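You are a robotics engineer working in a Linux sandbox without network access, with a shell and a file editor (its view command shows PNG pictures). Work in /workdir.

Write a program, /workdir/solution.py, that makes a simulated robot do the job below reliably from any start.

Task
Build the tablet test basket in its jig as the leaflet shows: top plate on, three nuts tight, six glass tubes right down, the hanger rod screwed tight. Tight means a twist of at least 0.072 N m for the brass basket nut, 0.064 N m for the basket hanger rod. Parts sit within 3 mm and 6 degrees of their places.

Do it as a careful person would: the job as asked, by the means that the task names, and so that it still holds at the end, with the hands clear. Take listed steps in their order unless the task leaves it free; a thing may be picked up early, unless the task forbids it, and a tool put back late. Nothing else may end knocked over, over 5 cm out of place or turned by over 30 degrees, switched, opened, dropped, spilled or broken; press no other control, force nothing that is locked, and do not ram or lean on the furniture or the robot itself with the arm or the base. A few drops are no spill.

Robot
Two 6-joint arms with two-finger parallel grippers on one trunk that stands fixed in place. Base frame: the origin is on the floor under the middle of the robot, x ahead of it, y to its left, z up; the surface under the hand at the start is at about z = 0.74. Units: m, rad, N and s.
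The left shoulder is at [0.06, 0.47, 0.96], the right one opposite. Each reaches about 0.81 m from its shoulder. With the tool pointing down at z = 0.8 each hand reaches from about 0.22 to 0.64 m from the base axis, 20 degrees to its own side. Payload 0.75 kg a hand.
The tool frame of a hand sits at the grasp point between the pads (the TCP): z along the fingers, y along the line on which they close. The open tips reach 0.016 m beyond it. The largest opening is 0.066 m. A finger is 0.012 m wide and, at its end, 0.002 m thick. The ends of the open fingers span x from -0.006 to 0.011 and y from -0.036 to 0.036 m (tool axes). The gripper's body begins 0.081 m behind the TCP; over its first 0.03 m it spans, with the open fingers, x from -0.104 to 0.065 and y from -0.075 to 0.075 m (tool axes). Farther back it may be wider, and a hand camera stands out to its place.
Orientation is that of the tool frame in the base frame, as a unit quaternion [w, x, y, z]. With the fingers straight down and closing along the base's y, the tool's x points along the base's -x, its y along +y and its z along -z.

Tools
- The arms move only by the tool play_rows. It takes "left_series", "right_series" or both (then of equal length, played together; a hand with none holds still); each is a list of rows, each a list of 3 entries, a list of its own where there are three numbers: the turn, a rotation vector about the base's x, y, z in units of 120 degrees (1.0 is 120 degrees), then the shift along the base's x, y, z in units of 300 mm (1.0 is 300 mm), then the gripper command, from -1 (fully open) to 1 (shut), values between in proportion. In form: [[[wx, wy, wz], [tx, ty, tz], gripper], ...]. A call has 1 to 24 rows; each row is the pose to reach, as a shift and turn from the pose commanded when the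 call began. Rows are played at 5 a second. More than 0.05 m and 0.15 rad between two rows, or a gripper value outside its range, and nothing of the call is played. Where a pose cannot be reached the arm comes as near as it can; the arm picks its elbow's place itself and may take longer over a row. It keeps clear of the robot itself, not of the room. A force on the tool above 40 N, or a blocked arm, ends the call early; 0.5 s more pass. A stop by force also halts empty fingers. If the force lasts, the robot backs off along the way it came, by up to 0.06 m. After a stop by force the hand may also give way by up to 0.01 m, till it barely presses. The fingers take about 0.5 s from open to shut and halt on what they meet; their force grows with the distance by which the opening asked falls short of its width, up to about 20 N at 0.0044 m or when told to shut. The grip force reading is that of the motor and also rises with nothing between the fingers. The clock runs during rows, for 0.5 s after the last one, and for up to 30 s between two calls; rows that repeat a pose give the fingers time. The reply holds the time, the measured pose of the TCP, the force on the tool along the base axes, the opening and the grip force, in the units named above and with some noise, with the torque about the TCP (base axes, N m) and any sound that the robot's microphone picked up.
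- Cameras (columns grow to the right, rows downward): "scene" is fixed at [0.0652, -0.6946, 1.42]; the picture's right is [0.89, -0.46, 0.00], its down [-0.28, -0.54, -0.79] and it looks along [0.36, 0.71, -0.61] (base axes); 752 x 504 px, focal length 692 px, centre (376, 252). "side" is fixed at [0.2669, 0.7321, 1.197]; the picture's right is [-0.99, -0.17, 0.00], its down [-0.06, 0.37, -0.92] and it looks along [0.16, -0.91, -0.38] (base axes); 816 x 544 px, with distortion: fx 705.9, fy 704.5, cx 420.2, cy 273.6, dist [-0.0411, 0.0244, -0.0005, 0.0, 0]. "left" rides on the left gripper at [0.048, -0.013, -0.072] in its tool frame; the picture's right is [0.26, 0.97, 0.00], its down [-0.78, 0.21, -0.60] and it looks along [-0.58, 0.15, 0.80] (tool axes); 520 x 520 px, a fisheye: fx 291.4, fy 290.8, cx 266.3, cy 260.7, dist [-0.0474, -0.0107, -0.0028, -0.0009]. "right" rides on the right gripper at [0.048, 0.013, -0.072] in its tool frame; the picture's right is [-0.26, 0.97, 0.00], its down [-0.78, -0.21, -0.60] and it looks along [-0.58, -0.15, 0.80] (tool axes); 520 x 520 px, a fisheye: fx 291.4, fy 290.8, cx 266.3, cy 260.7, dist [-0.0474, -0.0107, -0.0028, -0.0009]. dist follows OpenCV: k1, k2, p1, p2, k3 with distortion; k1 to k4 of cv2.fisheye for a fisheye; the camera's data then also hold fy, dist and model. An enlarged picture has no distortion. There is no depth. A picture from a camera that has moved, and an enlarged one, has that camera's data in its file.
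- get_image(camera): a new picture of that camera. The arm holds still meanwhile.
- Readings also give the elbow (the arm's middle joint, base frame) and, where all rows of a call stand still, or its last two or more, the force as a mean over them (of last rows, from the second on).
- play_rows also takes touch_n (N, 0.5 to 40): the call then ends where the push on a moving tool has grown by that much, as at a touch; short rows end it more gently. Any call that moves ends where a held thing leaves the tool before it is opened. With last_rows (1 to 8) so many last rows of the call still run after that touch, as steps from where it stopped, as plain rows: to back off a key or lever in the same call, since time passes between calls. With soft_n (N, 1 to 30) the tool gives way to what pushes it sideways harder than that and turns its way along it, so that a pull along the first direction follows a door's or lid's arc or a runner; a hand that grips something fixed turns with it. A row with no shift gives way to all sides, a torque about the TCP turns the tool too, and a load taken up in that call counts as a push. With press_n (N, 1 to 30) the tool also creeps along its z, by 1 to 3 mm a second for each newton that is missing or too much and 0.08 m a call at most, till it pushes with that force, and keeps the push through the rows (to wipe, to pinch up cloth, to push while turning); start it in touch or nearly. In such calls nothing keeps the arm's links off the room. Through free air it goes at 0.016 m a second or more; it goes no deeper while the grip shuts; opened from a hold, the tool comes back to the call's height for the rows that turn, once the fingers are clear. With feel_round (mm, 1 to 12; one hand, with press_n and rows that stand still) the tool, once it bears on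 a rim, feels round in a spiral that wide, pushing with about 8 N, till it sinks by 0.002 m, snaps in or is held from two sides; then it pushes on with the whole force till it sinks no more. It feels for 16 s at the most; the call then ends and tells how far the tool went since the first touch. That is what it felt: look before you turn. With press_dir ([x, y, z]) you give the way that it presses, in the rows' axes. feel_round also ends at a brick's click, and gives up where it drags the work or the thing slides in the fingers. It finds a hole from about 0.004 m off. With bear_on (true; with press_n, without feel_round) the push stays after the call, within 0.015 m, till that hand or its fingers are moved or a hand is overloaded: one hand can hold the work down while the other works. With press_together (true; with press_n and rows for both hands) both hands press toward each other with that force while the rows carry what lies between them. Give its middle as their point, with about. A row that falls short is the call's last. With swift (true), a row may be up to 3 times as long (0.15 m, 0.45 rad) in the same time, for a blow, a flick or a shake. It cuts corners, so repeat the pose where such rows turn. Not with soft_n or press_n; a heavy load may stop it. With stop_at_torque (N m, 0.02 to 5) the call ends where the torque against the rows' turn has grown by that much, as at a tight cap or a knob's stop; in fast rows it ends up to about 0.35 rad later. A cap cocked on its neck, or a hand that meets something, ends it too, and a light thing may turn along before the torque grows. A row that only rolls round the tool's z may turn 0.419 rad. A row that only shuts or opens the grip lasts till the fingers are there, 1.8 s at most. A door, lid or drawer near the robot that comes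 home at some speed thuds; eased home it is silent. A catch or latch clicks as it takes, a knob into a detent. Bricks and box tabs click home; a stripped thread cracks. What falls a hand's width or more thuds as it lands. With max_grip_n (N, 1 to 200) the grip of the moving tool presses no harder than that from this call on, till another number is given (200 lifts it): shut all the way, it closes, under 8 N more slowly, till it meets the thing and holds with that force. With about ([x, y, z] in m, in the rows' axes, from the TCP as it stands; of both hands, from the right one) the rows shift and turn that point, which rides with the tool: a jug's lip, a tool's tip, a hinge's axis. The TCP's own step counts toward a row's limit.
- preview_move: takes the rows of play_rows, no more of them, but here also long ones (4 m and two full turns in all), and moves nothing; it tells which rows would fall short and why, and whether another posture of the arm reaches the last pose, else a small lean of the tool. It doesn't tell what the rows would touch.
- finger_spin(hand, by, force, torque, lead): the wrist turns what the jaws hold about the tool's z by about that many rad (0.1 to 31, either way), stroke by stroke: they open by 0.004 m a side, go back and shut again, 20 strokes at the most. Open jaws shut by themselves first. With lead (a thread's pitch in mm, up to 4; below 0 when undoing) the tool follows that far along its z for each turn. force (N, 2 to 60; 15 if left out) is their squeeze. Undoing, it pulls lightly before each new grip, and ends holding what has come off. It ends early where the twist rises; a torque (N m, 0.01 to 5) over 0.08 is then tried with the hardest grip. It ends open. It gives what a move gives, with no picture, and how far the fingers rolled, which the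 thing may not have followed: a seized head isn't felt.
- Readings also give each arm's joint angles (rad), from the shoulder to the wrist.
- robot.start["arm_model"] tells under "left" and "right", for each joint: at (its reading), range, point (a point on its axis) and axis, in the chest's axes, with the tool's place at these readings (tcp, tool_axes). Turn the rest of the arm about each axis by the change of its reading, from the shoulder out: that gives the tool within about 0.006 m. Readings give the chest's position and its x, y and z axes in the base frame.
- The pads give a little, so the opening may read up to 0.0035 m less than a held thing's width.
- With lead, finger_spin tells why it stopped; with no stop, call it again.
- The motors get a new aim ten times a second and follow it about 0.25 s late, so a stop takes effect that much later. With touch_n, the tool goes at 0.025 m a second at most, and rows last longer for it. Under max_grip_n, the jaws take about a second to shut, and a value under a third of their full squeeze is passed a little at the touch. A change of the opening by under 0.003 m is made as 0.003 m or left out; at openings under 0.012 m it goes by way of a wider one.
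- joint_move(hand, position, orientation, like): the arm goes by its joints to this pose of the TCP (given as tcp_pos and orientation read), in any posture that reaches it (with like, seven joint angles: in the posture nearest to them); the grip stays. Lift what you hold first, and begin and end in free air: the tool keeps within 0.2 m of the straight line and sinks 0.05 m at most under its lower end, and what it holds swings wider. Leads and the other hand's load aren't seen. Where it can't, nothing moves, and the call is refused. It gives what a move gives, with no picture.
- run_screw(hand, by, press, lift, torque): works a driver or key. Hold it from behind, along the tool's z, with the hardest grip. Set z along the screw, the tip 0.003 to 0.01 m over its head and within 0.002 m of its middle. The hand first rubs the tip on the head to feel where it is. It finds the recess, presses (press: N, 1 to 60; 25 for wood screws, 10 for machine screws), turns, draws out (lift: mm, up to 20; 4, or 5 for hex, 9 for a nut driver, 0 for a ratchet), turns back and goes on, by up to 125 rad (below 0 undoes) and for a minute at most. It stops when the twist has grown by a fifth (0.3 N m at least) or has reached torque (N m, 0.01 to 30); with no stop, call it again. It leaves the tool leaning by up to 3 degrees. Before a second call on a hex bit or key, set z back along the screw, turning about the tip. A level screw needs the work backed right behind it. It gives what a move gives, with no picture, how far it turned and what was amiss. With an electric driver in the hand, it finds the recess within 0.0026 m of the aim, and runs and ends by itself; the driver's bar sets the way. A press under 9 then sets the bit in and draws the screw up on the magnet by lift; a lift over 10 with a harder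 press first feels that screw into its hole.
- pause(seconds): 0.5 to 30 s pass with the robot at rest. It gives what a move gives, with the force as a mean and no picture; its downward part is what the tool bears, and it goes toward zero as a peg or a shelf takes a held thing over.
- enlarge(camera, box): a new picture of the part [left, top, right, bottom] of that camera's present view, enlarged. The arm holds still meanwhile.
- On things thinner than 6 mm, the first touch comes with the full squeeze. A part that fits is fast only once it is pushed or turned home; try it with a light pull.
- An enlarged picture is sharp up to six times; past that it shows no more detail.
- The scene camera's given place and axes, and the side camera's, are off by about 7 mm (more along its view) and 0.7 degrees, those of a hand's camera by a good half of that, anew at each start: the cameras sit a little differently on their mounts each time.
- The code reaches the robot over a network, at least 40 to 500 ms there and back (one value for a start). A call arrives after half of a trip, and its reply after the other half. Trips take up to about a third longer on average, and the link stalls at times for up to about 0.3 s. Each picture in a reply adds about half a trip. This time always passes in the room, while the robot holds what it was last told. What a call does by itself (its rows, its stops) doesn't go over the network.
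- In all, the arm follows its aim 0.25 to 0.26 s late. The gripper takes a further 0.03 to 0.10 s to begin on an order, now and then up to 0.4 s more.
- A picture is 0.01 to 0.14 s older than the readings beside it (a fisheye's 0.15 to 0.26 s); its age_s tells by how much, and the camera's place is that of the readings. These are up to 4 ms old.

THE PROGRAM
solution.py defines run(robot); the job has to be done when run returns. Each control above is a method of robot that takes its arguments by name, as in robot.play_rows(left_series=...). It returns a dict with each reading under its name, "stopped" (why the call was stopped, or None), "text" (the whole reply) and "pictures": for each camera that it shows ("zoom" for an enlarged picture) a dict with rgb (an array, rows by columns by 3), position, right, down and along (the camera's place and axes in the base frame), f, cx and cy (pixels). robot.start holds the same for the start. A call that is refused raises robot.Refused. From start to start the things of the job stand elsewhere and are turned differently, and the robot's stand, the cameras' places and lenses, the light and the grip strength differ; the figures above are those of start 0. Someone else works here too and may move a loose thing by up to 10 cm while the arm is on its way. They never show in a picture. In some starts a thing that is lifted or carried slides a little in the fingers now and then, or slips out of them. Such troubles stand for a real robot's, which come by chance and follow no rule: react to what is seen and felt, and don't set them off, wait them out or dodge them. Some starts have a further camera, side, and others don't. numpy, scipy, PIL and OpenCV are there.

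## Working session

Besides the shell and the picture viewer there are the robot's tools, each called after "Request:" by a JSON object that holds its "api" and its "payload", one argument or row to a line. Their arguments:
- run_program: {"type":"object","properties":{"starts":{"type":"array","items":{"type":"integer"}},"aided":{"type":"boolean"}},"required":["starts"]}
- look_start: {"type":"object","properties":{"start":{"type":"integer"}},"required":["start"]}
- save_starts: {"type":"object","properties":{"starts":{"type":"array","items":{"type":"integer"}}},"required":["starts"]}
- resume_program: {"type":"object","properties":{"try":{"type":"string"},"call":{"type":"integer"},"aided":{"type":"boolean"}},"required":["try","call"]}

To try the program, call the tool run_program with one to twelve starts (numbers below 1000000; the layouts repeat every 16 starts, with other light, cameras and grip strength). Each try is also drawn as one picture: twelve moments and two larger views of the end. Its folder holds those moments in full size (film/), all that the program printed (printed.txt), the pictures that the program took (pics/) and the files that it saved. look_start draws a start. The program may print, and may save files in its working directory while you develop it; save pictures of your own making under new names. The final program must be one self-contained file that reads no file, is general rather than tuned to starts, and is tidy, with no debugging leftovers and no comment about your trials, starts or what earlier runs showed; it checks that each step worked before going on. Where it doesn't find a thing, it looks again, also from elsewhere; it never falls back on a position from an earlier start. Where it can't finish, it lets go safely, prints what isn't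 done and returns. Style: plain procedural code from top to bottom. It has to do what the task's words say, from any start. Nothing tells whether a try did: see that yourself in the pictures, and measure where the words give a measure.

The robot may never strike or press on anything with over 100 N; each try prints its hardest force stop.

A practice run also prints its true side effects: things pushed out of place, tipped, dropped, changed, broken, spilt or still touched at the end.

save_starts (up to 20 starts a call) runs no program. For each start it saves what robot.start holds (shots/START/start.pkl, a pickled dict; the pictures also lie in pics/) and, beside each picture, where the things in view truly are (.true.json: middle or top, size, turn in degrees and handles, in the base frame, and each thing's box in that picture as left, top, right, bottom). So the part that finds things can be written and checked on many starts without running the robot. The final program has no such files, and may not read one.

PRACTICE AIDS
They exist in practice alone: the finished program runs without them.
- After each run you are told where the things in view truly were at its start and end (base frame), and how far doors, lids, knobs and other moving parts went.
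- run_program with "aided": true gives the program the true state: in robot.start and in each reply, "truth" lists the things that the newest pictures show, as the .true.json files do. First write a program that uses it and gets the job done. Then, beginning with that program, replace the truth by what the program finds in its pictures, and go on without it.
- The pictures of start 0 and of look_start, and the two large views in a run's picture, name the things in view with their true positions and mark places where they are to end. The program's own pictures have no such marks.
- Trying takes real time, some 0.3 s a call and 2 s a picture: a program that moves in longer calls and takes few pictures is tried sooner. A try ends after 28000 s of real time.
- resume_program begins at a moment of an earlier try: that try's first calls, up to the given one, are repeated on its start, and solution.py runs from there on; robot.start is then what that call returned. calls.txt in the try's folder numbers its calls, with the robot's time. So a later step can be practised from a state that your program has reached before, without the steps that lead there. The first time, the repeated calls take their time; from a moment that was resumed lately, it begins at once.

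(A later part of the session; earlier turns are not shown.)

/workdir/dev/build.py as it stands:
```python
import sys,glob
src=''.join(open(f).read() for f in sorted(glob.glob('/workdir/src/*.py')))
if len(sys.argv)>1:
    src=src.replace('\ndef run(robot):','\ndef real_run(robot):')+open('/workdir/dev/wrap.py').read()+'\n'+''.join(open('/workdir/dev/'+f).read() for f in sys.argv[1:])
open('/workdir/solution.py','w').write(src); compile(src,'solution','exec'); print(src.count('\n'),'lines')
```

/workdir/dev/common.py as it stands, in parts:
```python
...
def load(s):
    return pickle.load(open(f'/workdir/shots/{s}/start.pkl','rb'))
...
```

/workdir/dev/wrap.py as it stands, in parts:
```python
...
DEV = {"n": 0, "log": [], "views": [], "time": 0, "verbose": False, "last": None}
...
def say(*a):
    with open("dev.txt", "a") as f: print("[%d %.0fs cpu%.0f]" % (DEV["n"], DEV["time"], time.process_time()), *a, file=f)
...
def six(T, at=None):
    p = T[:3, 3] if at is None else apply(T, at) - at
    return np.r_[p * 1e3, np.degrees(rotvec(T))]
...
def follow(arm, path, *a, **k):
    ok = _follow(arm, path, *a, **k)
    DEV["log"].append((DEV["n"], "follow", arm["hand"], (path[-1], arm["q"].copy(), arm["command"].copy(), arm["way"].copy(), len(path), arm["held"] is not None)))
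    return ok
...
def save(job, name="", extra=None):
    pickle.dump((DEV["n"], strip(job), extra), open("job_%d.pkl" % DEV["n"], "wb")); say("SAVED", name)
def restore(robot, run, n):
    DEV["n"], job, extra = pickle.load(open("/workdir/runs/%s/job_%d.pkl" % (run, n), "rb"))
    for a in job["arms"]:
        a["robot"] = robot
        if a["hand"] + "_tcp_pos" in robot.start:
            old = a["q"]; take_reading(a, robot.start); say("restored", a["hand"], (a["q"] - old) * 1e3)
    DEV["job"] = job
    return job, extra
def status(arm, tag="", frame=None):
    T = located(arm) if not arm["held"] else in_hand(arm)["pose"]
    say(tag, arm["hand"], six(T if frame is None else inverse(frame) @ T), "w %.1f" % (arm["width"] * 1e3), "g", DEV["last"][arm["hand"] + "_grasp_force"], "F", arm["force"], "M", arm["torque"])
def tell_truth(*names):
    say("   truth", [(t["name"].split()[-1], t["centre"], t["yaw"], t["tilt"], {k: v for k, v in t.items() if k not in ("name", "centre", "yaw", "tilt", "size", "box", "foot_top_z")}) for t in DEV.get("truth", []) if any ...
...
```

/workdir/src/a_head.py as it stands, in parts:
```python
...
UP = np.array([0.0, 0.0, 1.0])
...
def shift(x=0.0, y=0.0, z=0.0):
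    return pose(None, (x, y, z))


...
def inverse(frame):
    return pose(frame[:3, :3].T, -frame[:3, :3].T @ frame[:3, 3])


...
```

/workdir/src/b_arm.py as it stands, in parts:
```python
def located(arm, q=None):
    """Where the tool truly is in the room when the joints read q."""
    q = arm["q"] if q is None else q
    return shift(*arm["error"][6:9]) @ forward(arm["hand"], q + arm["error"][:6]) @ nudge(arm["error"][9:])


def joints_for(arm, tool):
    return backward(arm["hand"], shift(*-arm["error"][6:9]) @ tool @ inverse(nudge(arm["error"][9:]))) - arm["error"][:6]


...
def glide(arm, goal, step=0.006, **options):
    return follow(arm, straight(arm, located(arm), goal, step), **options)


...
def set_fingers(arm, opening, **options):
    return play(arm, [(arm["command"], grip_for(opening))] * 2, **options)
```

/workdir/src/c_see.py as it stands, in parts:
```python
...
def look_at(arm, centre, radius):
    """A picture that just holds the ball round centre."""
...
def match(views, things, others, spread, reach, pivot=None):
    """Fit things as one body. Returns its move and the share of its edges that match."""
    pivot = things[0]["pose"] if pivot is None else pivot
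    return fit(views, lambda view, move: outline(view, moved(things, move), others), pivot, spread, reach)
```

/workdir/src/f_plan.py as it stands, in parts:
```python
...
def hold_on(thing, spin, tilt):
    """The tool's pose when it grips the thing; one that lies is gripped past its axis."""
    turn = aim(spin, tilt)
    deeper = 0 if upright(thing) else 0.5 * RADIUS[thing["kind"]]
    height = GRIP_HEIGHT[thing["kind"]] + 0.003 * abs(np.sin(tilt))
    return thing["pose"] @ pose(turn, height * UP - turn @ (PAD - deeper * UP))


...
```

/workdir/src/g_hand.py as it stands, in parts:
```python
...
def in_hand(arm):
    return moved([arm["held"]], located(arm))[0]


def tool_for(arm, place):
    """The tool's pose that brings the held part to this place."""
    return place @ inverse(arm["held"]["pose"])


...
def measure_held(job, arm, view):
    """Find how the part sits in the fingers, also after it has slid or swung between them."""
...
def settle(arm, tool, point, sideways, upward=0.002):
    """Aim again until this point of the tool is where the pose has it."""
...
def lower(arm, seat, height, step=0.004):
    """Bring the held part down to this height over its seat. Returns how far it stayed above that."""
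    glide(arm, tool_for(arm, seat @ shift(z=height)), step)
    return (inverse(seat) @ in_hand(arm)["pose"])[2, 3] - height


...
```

```bash
cd /workdir/dev; python3 - <<'EOF'
import pickle
log,_=pickle.load(open('../runs/016_start5/log.pkl','rb'))
for l in log:
    if l[0] in (201,202,203) and l[1] in('play_rows','joint_move'): print(l[0],l[1],l[3]['text'],'\n')
EOF
cat > n4.py <<'EOF'
def main(robot):
    job, (i, seat, goal, turned) = restore(robot, "016_start5", 201); arm = job["arms"][i]
    def peek(tag):
        look_at(arm, seat[:3, 3] + 0.01 * UP, 0.02); status(arm, tag, seat); say("      ", [(t["name"][-5:], t["yaw"], t["centre"][2]) for t in DEV["truth"] if t["centre"][2] > 0.78 and ("nut" in t["name"] or "frame" in t["name"] or "plate" in t["name"])], "lag", (arm["command"][5] - arm["q"][5]) * 1e3, arm["q"][5])
    def at(spin, z): return joints_for(arm, hold_on({"kind": "nut", "pose": shift(*seat[:3, 3]) @ shift(z=z)}, spin, 0))
    def sweep(a, b, za, zb, step=0.12): 
        n = int(abs(b - a) / step) + 1
        return [at(a + (b - a) * k / n, za + (zb - za) * k / n) for k in range(1, n + 1)]
    a = 1.6
    follow(arm, sweep(a, a - 2.0, 0, 0)); a -= 2.0; peek("a %.2f" % a)
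    for d in [0.1] * 12 + [0.2] * 6:
        follow(arm, sweep(a, a - d, 0, 0), hold=0); a -= d; peek("a %.2f" % a)
EOF
python3 build.py n4.py
```

```text
201 play_rows time: 341.7
left_tcp_pos: [0.4382, 0.0952, 0.8466]
left_orientation: [-0.008, 0.716, -0.697, -0.043]
left_wrist_force: [2.8, -2.8, 0.1]
left_mean force: [3.99, -3.43, -0.33]
left_torque: [-0.01, -0.17, 0.01]
left_width: 0.0139
left_grasp_force: 33.0
left_joint angles: [0.787, 0.817, 0.0, 1.011, -0.014, 1.4, 2.386]
left_elbow: [0.243, 0.2859, 1.122]
right_tcp_pos: [0.2761, -0.4194, 1.033]
right_orientation: [0.002, 0.011, 1.0, 0.001]
right_wrist_force: [-0.2, 0.5, 0.2]
right_mean force: [0.08, -0.07, -0.05]
right_torque: [-0.07, 0.01, -0.01]
right_width: 0.0659
right_grasp_force: 0.1
right_joint angles: [0.23, -0.452, 0.0, 2.1, 0.0, 1.492, 0.251]
right_elbow: [-0.0161, -0.4881, 1.2559]
left joints allow a turn about the tool's z of: [5.411, -0.524]
chest position: [0.0002, -0.0001, 0.9599]
chest axes: [[1.0, 0.0, 0.0], [0.0, 1.0, 0.0], [0.0, 0.0, 1.0]] 

202 play_rows time: 348.3
left_tcp_pos: [0.4406, 0.088, 0.8454]
left_orientation: [-0.036, 0.541, 0.84, 0.017]
left_wrist_force: [-2.3, 1.0, -0.1]
left_torque: [-0.03, -0.06, -0.09]
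left_width: 0.0139
left_grasp_force: 32.4
left_joint angles: [0.794, 0.84, 0.0, 0.972, -0.017, 1.408, -0.349]
left_elbow: [0.2451, 0.2821, 1.1159]
right_tcp_pos: [0.2761, -0.4194, 1.033]
right_orientation: [0.002, 0.011, 1.0, 0.001]
right_wrist_force: [-0.2, -0.7, 0.4]
right_torque: [0.06, 0.01, -0.03]
right_width: 0.0659
right_grasp_force: 0.0
right_joint angles: [0.23, -0.452, 0.0, 2.1, 0.0, 1.492, 0.251]
right_elbow: [-0.0161, -0.4881, 1.2559]
left joints allow a turn about the tool's z of: [2.618, -3.316]
chest position: [0.0002, -0.0001, 0.9599]
chest axes: [[1.0, 0.0, 0.0], [0.0, 1.0, 0.0], [0.0, 0.0, 1.0]]
stopped in row 24 (left hand): the torque grew by the amount asked; the commanded pose is now the measured one 

203 joint_move time: 349.1
left_tcp_pos: [0.4405, 0.0881, 0.8454]
left_orientation: [-0.036, 0.54, 0.841, 0.017]
left_wrist_force: [2.8, -2.5, 0.0]
left_torque: [0.13, 0.14, 0.02]
left_width: 0.0139
left_grasp_force: 32.5
left_joint angles: [0.792, 0.84, 0.0, 0.972, -0.017, 1.408, -0.346]
left_elbow: [0.2449, 0.2829, 1.1161]
right_tcp_pos: [0.2761, -0.4194, 1.033]
right_orientation: [0.002, 0.011, 1.0, 0.001]
right_wrist_force: [0.1, -0.8, -0.2]
right_torque: [0.0, -0.01, 0.0]
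right_width: 0.0659
right_grasp_force: 0.0
right_joint angles: [0.23, -0.452, 0.0, 2.1, 0.0, 1.492, 0.251]
right_elbow: [-0.0161, -0.4881, 1.2559]
chest position: [0.0002, -0.0001, 0.9599]
chest axes: [[1.0, 0.0, 0.0], [0.0, 1.0, 0.0], [0.0, 0.0, 1.0]] 

1337 lines
```

Request:
{"api": "resume_program", "payload": {
  "try": "016_start5",
  "call": 201,
  "aided": true
}}

```text
start 5: the program ran to its end; ended at 364 s after 38 calls; force stops 0; side effects: db nut0 is still touched; picture: runs/017_start5/film.png
truly, at the start (base frame, m): basket top plate middle [0.293, 0.216, 0.752], turned 9.0 degrees; glass basket tube middle [0.277, -0.105, 0.787], turned -83.0 degrees; glass basket tube middle [0.283, -0.157, 0.787], turned -83.0 degrees; glass basket tube middle [0.289, -0.209, 0.787], turned -83.0 degrees; glass basket tube middle [0.484, 0.064, 0.779], turned -36.0 degrees; glass basket tube middle [0.471, -0.144, 0.779], turned 156.0 degrees; glass basket tube middle [0.348, -0.202, 0.787], turned -83.0 degrees; brass basket nut middle [0.452, 0.419, 0.746], turned -151.0 degrees; brass basket nut middle [0.388, 0.3, 0.746], turned 9.0 degrees; brass basket nut middle [0.284, 0.11, 0.746], turned 99.0 degrees; basket hanger rod middle [0.461, 0.193, 0.79], turned 88.0 degrees; basket frame middle [0.392, 0.08, 0.788], turned -90.0 degrees; tube draining board middle [0.313, -0.154, 0.751], turned -83.0 degrees; basket leaflet middle [0.633, -0.024, 0.873], turned -88.0 degrees; hanger stand middle [0.461, 0.193, 0.753], turned -92.0 degrees; red hose plug middle [0.318, 0.555, 0.747], turned -180.0 degrees
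truly, at the end (base frame, m): basket top plate middle [0.391, 0.081, 0.83], turned 29.0 degrees; glass basket tube middle [0.277, -0.105, 0.787], turned -83.0 degrees; glass basket tube middle [0.283, -0.157, 0.787], turned -83.0 degrees; glass basket tube middle [0.289, -0.209, 0.787], turned -83.0 degrees; glass basket tube middle [0.484, 0.064, 0.779], turned -36.0 degrees; glass basket tube middle [0.471, -0.144, 0.779], turned 156.0 degrees; glass basket tube middle [0.348, -0.202, 0.787], turned -83.0 degrees; brass basket nut middle [0.433, 0.08, 0.831], turned 139.0 degrees; brass basket nut middle [0.388, 0.3, 0.746], turned 9.0 degrees; brass basket nut middle [0.284, 0.11, 0.746], turned 99.0 degrees; basket hanger rod middle [0.461, 0.193, 0.79], turned 88.0 degrees; basket frame middle [0.392, 0.08, 0.788], turned -91.0 degrees; hanger stand middle [0.461, 0.193, 0.753], turned -92.0 degrees; basket leaflet middle [0.633, -0.024, 0.873], turned -88.0 degrees; tube draining board middle [0.313, -0.154, 0.751], turned -83.0 degrees
```

```bash
cd /workdir/runs; cut -c1-300 017_start5/dev.txt
```

```text
[201 0s cpu1] restored left [-0.64 -0.19  0.71 -0.05 -0.51 -0.64]
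[201 0s cpu1] restored right [ 0.3  -4.07  0.35  0.99 -0.64 -1.78]
[203 346s cpu1] a -0.40 left [   4.47    1.4    19.91   26.82 -177.53   -0.29] w 13.9 g 32.8 F [-1.1  1.4  2.8] M [-0.05  0.07  0.05]
[203 346s cpu1]        [('plate', 30.0, 0.83), ('t nut', -158.0, 0.831), ('frame', -90.0, 0.788)] lag 4.607690608422477 -0.38671589961806613
[205 347s cpu1] a -0.50 left [   4.19    1.1    19.63   18.44 -178.94    0.  ] w 13.9 g 33.0 F [ 7.9 -8.2  0.6] M [0.15 0.07 0.02]
[205 347s cpu1]        [('plate', 30.0, 0.83), ('t nut', -164.0, 0.831), ('frame', -90.0, 0.788)] lag 9.14423725086888 -0.29174906387736094
[207 348s cpu1] a -0.60 left [   4.21   -0.4    22.22    9.29 -179.57    0.14] w 13.9 g 33.0 F [ 1.6 -2.7 -3.4] M [0.16 0.05 0.05]
[207 348s cpu1]        [('plate', 29.0, 0.833), ('t nut', -169.0, 0.834), ('frame', -91.0, 0.791)] lag 8.225297374209351 -0.19133053119465052
[209 349s cpu1] a -0.70 left [   4.04   -0.6    20.64    0.75 -179.55    0.  ] w 13.9 g 33.1 F [-1.   1.7  4.1] M [0.04 0.15 0.05]
[209 349s cpu1]        [('plate', 30.0, 0.831), ('t nut', -175.0, 0.832), ('frame', -90.0, 0.789)] lag 13.632219362335912 -0.09723671862004243
[211 350s cpu1] a -0.80 left [   4.03   -0.78   20.04   -8.29 -179.67    0.26] w 13.9 g 32.9 F [ 1.5 -3.2  0.2] M [-0.18 -0.16  0.04]
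[211 350s cpu1]        [('plate', 30.0, 0.831), ('t nut', -180.0, 0.831), ('frame', -90.0, 0.789)] lag 11.464493853204734 0.004437817061109447
[213 351s cpu1] a -0.90 left [   5.29   -0.82   20.15  -17.12 -178.76    0.11] w 13.9 g 32.7 F [-6.8  5.4  0.5] M [-0.1  -0.08  0.13]
[213 351s cpu1]        [('plate', 29.0, 0.83), ('t nut', 175.0, 0.831), ('frame', -90.0, 0.788)] lag 13.015382053399167 0.10240470384819307
[215 352s cpu1] a -1.00 left [   4.96   -1.26   19.67  -25.58 -177.79    0.34] w 13.9 g 33.1 F [ 4.  -5.3 -0.8] M [-0.21 -0.08  0.13]
[215 352s cpu1]        [('plate', 29.0, 0.83), ('t nut', 170.0, 0.831), ('frame', -90.0, 0.788)] lag 17.179951875971767 0.19777367101501817
[217 353s cpu1] a -1.10 left [   4.6    -1.88   19.62  -34.43 -176.45    0.11] w 13.9 g 33.2 F [ 5.6 -3.9  0.7] M [-0.14 -0.04  0.17]
[217 353s cpu1]        [('plate', 29.0, 0.83), ('t nut', 164.0, 0.831), ('frame', -90.0, 0.788)] lag 19.691284190495207 0.2948162957002225
[219 354s cpu1] a -1.20 left [   4.38   -2.51   19.77  -42.93 -174.4     0.06] w 13.9 g 32.9 F [ 6.4 -7.3 -0.5] M [ 0.01 -0.04  0.17]
[219 354s cpu1]        [('plate', 29.0, 0.83), ('t nut', 159.0, 0.831), ('frame', -91.0, 0.788)] lag 23.620161354436455 0.3904662678761145
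[221 354s cpu1] a -1.30 left [   3.63   -2.76   20.01  -51.42 -172.21    0.22] w 14.1 g 32.6 F [  8.7 -10.6   0. ] M [0.02 0.   0.23]
[221 354s cpu1]        [('plate', 29.0, 0.831), ('t nut', 154.0, 0.832), ('frame', -91.0, 0.789)] lag 25.028256407715222 0.48866615578364936
[223 355s cpu1] a -1.40 left [   3.1    -2.79   20.22  -60.65 -169.25    0.71] w 14.1 g 33.0 F [ 6.7 -8.8  0.6] M [ 0.03 -0.08  0.22]
[223 355s cpu1]        [('plate', 29.0, 0.831), ('t nut', 149.0, 0.832), ('frame', -91.0, 0.789)] lag 13.444592407381828 0.5998909028432993
[225 356s cpu1] a -1.50 left [   2.92   -2.84   20.42  -67.81 -166.49    0.42] w 14.1 g 33.1 F [ 4.2 -4.6  0.6] M [-0.14 -0.12  0.27]
[225 356s cpu1]        [('plate', 29.0, 0.831), ('t nut', 145.0, 0.832), ('frame', -91.0, 0.789)] lag 29.890965007272506 0.683122363433975
[227 357s cpu1] a -1.60 left [   2.63   -3.24   20.4   -76.17 -162.73    0.3 ] w 14.1 g 32.8 F [ 5.  -5.  -0.1] M [-0.09 -0.11  0.29]
[227 357s cpu1]        [('plate', 29.0, 0.831), ('t nut', 141.0, 0.832), ('frame', -91.0, 0.789)] lag 29.409617940661327 0.7833215883814483
[229 358s cpu1] a -1.80 left [   2.23   -4.22   20.42  -92.6  -154.03    0.26] w 14.7 g 32.7 F [ 6.7 -6.9  0.7] M [0.11 0.17 0.18]
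[229 358s cpu1]        [('plate', 29.0, 0.831), ('t nut', 140.0, 0.831), ('frame', -91.0, 0.789)] lag 23.85835192938646 0.9884399331376066
[231 359s cpu1] a -2.00 left [   1.82   -4.49   19.92 -108.11 -143.67    0.55] w 14.7 g 32.6 F [ 4.2 -5.5  0. ] M [-0.04 -0.1   0.07]
[231 359s cpu1]        [('plate', 29.0, 0.83), ('t nut', 140.0, 0.831), ('frame', -91.0, 0.788)] lag 14.416904916500606 1.1976378016681573
[233 360s cpu1] a -2.20 left [   0.63   -3.17   19.91 -122.53 -131.52    0.52] w 14.1 g 33.2 F [ 6.8 -7.  -0.4] M [0.07 0.16 0.04]
[233 360s cpu1]        [('plate', 30.0, 0.83), ('t nut', 141.0, 0.831), ('frame', -90.0, 0.788)] lag 2.982192886441748 1.4090286775046375
[235 362s cpu1] a -2.40 left [   0.43   -2.73   20.32 -133.72 -120.16    0.41] w 14.1 g 32.9 F [ 2.2 -1.5  0.1] M [-0.11 -0.14  0.26]
[235 362s cpu1]        [('plate', 29.0, 0.83), ('t nut', 140.0, 0.831), ('frame', -91.0, 0.788)] lag 25.471304634266502 1.586697774441262
[237 363s cpu1] a -2.60 left [  -0.44   -4.14   20.34 -145.33 -106.07    0.54] w 14.7 g 32.9 F [ 5.7 -4.9  0. ] M [-0.07 -0.13  0.21]
[237 363s cpu1]        [('plate', 29.0, 0.83), ('t nut', 139.0, 0.831), ('frame', -91.0, 0.788)] lag 23.824482038490746 1.788698878525894
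[239 364s cpu1] a -2.80 left [  -0.85   -2.75   20.11 -155.48  -90.42    0.57] w 14.7 g 33.1 F [ 5.3 -7.3  0.6] M [-0.06 -0.03  0.07]
[239 364s cpu1]        [('plate', 29.0, 0.83), ('t nut', 139.0, 0.831), ('frame', -91.0, 0.788)] lag 15.024501159305315 1.9980351528858138
[239 364s cpu1] END
```

```bash
cd /workdir/dev; cat > n5.py <<'EOF'
def main(robot):
    job, (i, seat, goal) = restore(robot, "013_start5", 133); arm = job["arms"][i]
    def peek(tag):
        v = look_at(arm, seat[:3, 3] + 0.01 * UP, 0.03); status(arm, tag, seat)
        old = arm["held"]["pose"]; ok = measure_held(job, arm, v)
        move, share = match([v], job["basket"][:1], [in_hand(arm), job["basket"][1]], [0.002] * 3 + [0.002] * 3, 0.002, seat)
        say("      seen", six(inverse(move @ seat) @ in_hand(arm)["pose"]), "slid", six(inverse(old) @ arm["held"]["pose"]), "seat", six(inverse(seat) @ move @ seat), "%.2f" % share,
            [(t["centre"], t["tilt"]) for t in DEV["truth"] if t["centre"][2] > 0.8 and "nut" in t["name"]])
    foot = arm["held"]["pose"][:3, 3]
    for dx, dy in ((0.0035, 0), (0, 0.0028), (-0.0022, 0), (0, -0.0017), (0.0012, 0), (0, 0.001), (0, 0)):
        off = seat @ shift(dx, dy)
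        lower(arm, off, 0.011)
        settle(arm, tool_for(arm, off @ shift(z=0.008)), foot, 0.0005); status(arm, "over %g %g" % (dx, dy), seat)
        lower(arm, off, 0.0025); peek("  pressed")
    save(job, "pressed", (i, seat, goal))
    set_fingers(arm, 0.024); arm["held"] = None
    glide(arm, shift(z=0.02) @ located(arm)); look_at(arm, seat[:3, 3] + 0.01 * UP, 0.03); tell_truth("nut")
EOF
python3 build.py n5.py
```

```text
1342 lines
```

Request:
{"api": "resume_program", "payload": {
  "try": "013_start5",
  "call": 133,
  "aided": true
}}

```text
start 5: the program ran to its end; ended at 195 s after 49 calls; force stops 0; side effects: none; picture: runs/018_start5/film.png
truly, at the start (base frame, m): basket top plate middle [0.293, 0.216, 0.752], turned 9.0 degrees; glass basket tube middle [0.277, -0.105, 0.787], turned -83.0 degrees; glass basket tube middle [0.283, -0.157, 0.787], turned -83.0 degrees; glass basket tube middle [0.289, -0.209, 0.787], turned -83.0 degrees; glass basket tube middle [0.484, 0.064, 0.779], turned -36.0 degrees; glass basket tube middle [0.471, -0.144, 0.779], turned 156.0 degrees; glass basket tube middle [0.348, -0.202, 0.787], turned -83.0 degrees; brass basket nut middle [0.452, 0.419, 0.746], turned -151.0 degrees; brass basket nut middle [0.388, 0.3, 0.746], turned 9.0 degrees; brass basket nut middle [0.284, 0.11, 0.746], turned 99.0 degrees; basket hanger rod middle [0.461, 0.193, 0.79], turned 88.0 degrees; basket frame middle [0.392, 0.08, 0.788], turned -90.0 degrees; tube draining board middle [0.313, -0.154, 0.751], turned -83.0 degrees; basket leaflet middle [0.633, -0.024, 0.873], turned -88.0 degrees; hanger stand middle [0.461, 0.193, 0.753], turned -92.0 degrees; red hose plug middle [0.318,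 0.555, 0.747], turned -180.0 degrees
truly, at the end (base frame, m): basket top plate middle [0.392, 0.081, 0.83], turned 30.0 degrees; glass basket tube middle [0.277, -0.105, 0.787], turned -83.0 degrees; glass basket tube middle [0.283, -0.157, 0.787], turned -83.0 degrees; glass basket tube middle [0.289, -0.209, 0.787], turned -83.0 degrees; glass basket tube middle [0.484, 0.064, 0.779], turned -36.0 degrees; glass basket tube middle [0.471, -0.144, 0.779], turned 156.0 degrees; glass basket tube middle [0.348, -0.202, 0.787], turned -83.0 degrees; brass basket nut middle [0.433, 0.081, 0.835], turned 175.0 degrees; brass basket nut middle [0.388, 0.3, 0.746], turned 9.0 degrees; brass basket nut middle [0.284, 0.11, 0.746], turned 99.0 degrees; basket hanger rod middle [0.461, 0.193, 0.79], turned 88.0 degrees; basket frame middle [0.392, 0.081, 0.788], turned -90.0 degrees; hanger stand middle [0.461, 0.193, 0.753], turned -92.0 degrees; basket leaflet middle [0.633, -0.024, 0.873], turned -88.0 degrees; tube draining board middle [0.313, -0.154, 0.751], turned -83.0 degrees
```

```bash
cd /workdir/runs; cut -c1-300 018_start5/dev.txt
```

```text
[133 0s cpu0] restored left [ 0.    0.1   0.15  0.   -0.25 -0.  ]
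[133 0s cpu0] restored right [ -3.54 -11.01   7.24   1.95   3.29  -1.71]
[138 159s cpu0] over 0.0035 0 left [ 2.67 -0.17  6.91  0.    0.12 -0.02] w 14.1 g 33.2 F [-5.9  6.2 -1.1] M [-0.1  -0.08 -0.07]
[140 160s cpu0]   pressed left [ 3.99 -0.75  5.47 -0.18 -0.52  0.1 ] w 13.9 g 33.1 F [ 4.  -4.8 13.2] M [ 0.13  0.11 -0.03]
[140 160s cpu1]       seen [ 4.2  -0.14  5.08  0.14  1.33  0.11] slid [ 0.69  0.02 -0.27  0.33  1.86  0.  ] seat [ 0.48 -0.58  0.13  0.01  0.   -0.02] 0.61 [([0.435, 0.077, 0.836], 5)]
[145 165s cpu1] over 0 0.0028 left [-0.01  2.91  7.07 -0.07  0.07 -0.07] w 13.9 g 33.1 F [-0.7  0.1 -3. ] M [-0.13 -0.09  0.01]
[147 166s cpu1]   pressed left [-0.31  4.88  5.74  0.13 -0.23  0.03] w 13.9 g 33.0 F [-2.   1.7 11.4] M [-0.14 -0.04 -0.05]
[147 166s cpu1]       seen [-1.28  4.7   5.79  0.   -0.95  0.05] slid [-0.73  0.19 -0.12 -0.12 -0.71  0.  ] seat [ 0.25  0.37 -0.18  0.01  0.   -0.01] 0.68 [([0.435, 0.085, 0.837], 2)]
[150 169s cpu1] over -0.0022 0 left [-2.57  0.28  6.81  0.11  0.29  0.01] w 13.9 g 32.8 F [-0.4  0.4 -2.8] M [-0.14 -0.09 -0.01]
[152 170s cpu1]   pressed left [-2.63  0.46  5.55  0.16 -0.29 -0.13] w 13.9 g 33.0 F [ 2.5 -2.6 15. ] M [0.08 0.09 0.  ]
[152 170s cpu1]       seen [-2.69  0.23  5.45  0.06 -0.87 -0.13] slid [ 0.1  -0.05  0.09 -0.09 -0.57  0.  ] seat [ 0.17  0.18  0.19  0.    0.   -0.01] 0.71 [([0.431, 0.083, 0.837], 1)]
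[154 172s cpu1] over 0 -0.0017 left [-0.42 -1.73  7.48 -0.    0.19  0.1 ] w 13.9 g 32.3 F [-6.8  6.5  0.5] M [-0.1  -0.11  0.  ]
[156 173s cpu1]   pressed left [ 0.6  -0.51  3.95  0.23 -0.22 -0.  ] w 13.9 g 32.7 F [ 3.4 -0.8  8.3] M [0.04 0.21 0.02]
[156 173s cpu1]       seen [0.2  0.28 4.19 0.35 0.57 0.01] slid [-0.1   0.05  0.02  0.13  0.79  0.  ] seat [ 0.3  -0.74 -0.22  0.    0.   -0.01] 0.60 [([0.433, 0.08, 0.835], 0)]
[159 176s cpu1] over 0.0012 0 left [ 0.92 -0.28  5.65 -0.04  0.34  0.01] w 13.9 g 32.9 F [-2.7  3.  -5.8] M [0.13 0.08 0.01]
[161 177s cpu1]   pressed left [ 1.32 -0.45  4.24 -0.06 -0.03 -0.08] w 13.9 g 32.9 F [ 4.9 -5.5 -1.1] M [ 0.09  0.12 -0.02]
[161 177s cpu1]       seen [ 0.18 -0.13  4.22 -0.01  0.29 -0.07] slid [-0.1  -0.03  0.04  0.06  0.32 -0.  ] seat [ 1.04 -0.35  0.07  0.02  0.   -0.02] 0.63 [([0.433, 0.08, 0.836], 0)]
[168 183s cpu1] over 0 0.001 left [-0.53  0.45  7.05 -0.17  0.13  0.03] w 13.9 g 33.2 F [-4.   1.3 -5.4] M [ 0.02  0.   -0.01]
[170 184s cpu1]   pressed left [ 0.34  0.39  4.16 -0.17 -0.35  0.04] w 13.9 g 32.5 F [ 2.8 -5.4  9.9] M [ 0.15  0.09 -0.03]
[170 184s cpu1]       seen [ 0.24  0.18  4.05 -0.11  0.22  0.06] slid [-0.03 -0.02 -0.08  0.07  0.57  0.  ] seat [ 0.07  0.19  0.03  0.01  0.   -0.02] 0.68 [([0.433, 0.081, 0.835], 0)]
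[177 190s cpu1] over 0 0 left [-1.21  0.16  6.57  0.01  0.25  0.03] w 13.9 g 32.9 F [ 2.  -3.9 -4.5] M [ 0.13  0.02 -0.02]
[179 191s cpu1]   pressed left [-0.29  0.31  4.26 -0.01 -0.11 -0.06] w 13.9 g 32.6 F [ 2.1 -2.7  4.4] M [ 0.14  0.13 -0.04]
[179 191s cpu1]       seen [-0.04  0.22  4.18  0.04  0.25 -0.06] slid [-0.02  0.03 -0.04  0.05  0.37 -0.  ] seat [-0.26  0.12  0.04  0.    0.   -0.01] 0.71 [([0.433, 0.081, 0.835], 0)]
[179 191s cpu1] SAVED pressed
[182 194s cpu1]    truth [('nut', [0.433, 0.081, 0.835], 175.0, 0, {}), ('nut', [0.388, 0.3, 0.746], 9.0, 0, {}), ('nut', [0.284, 0.11, 0.746], 99.0, 0, {})]
[182 194s cpu1] END
```

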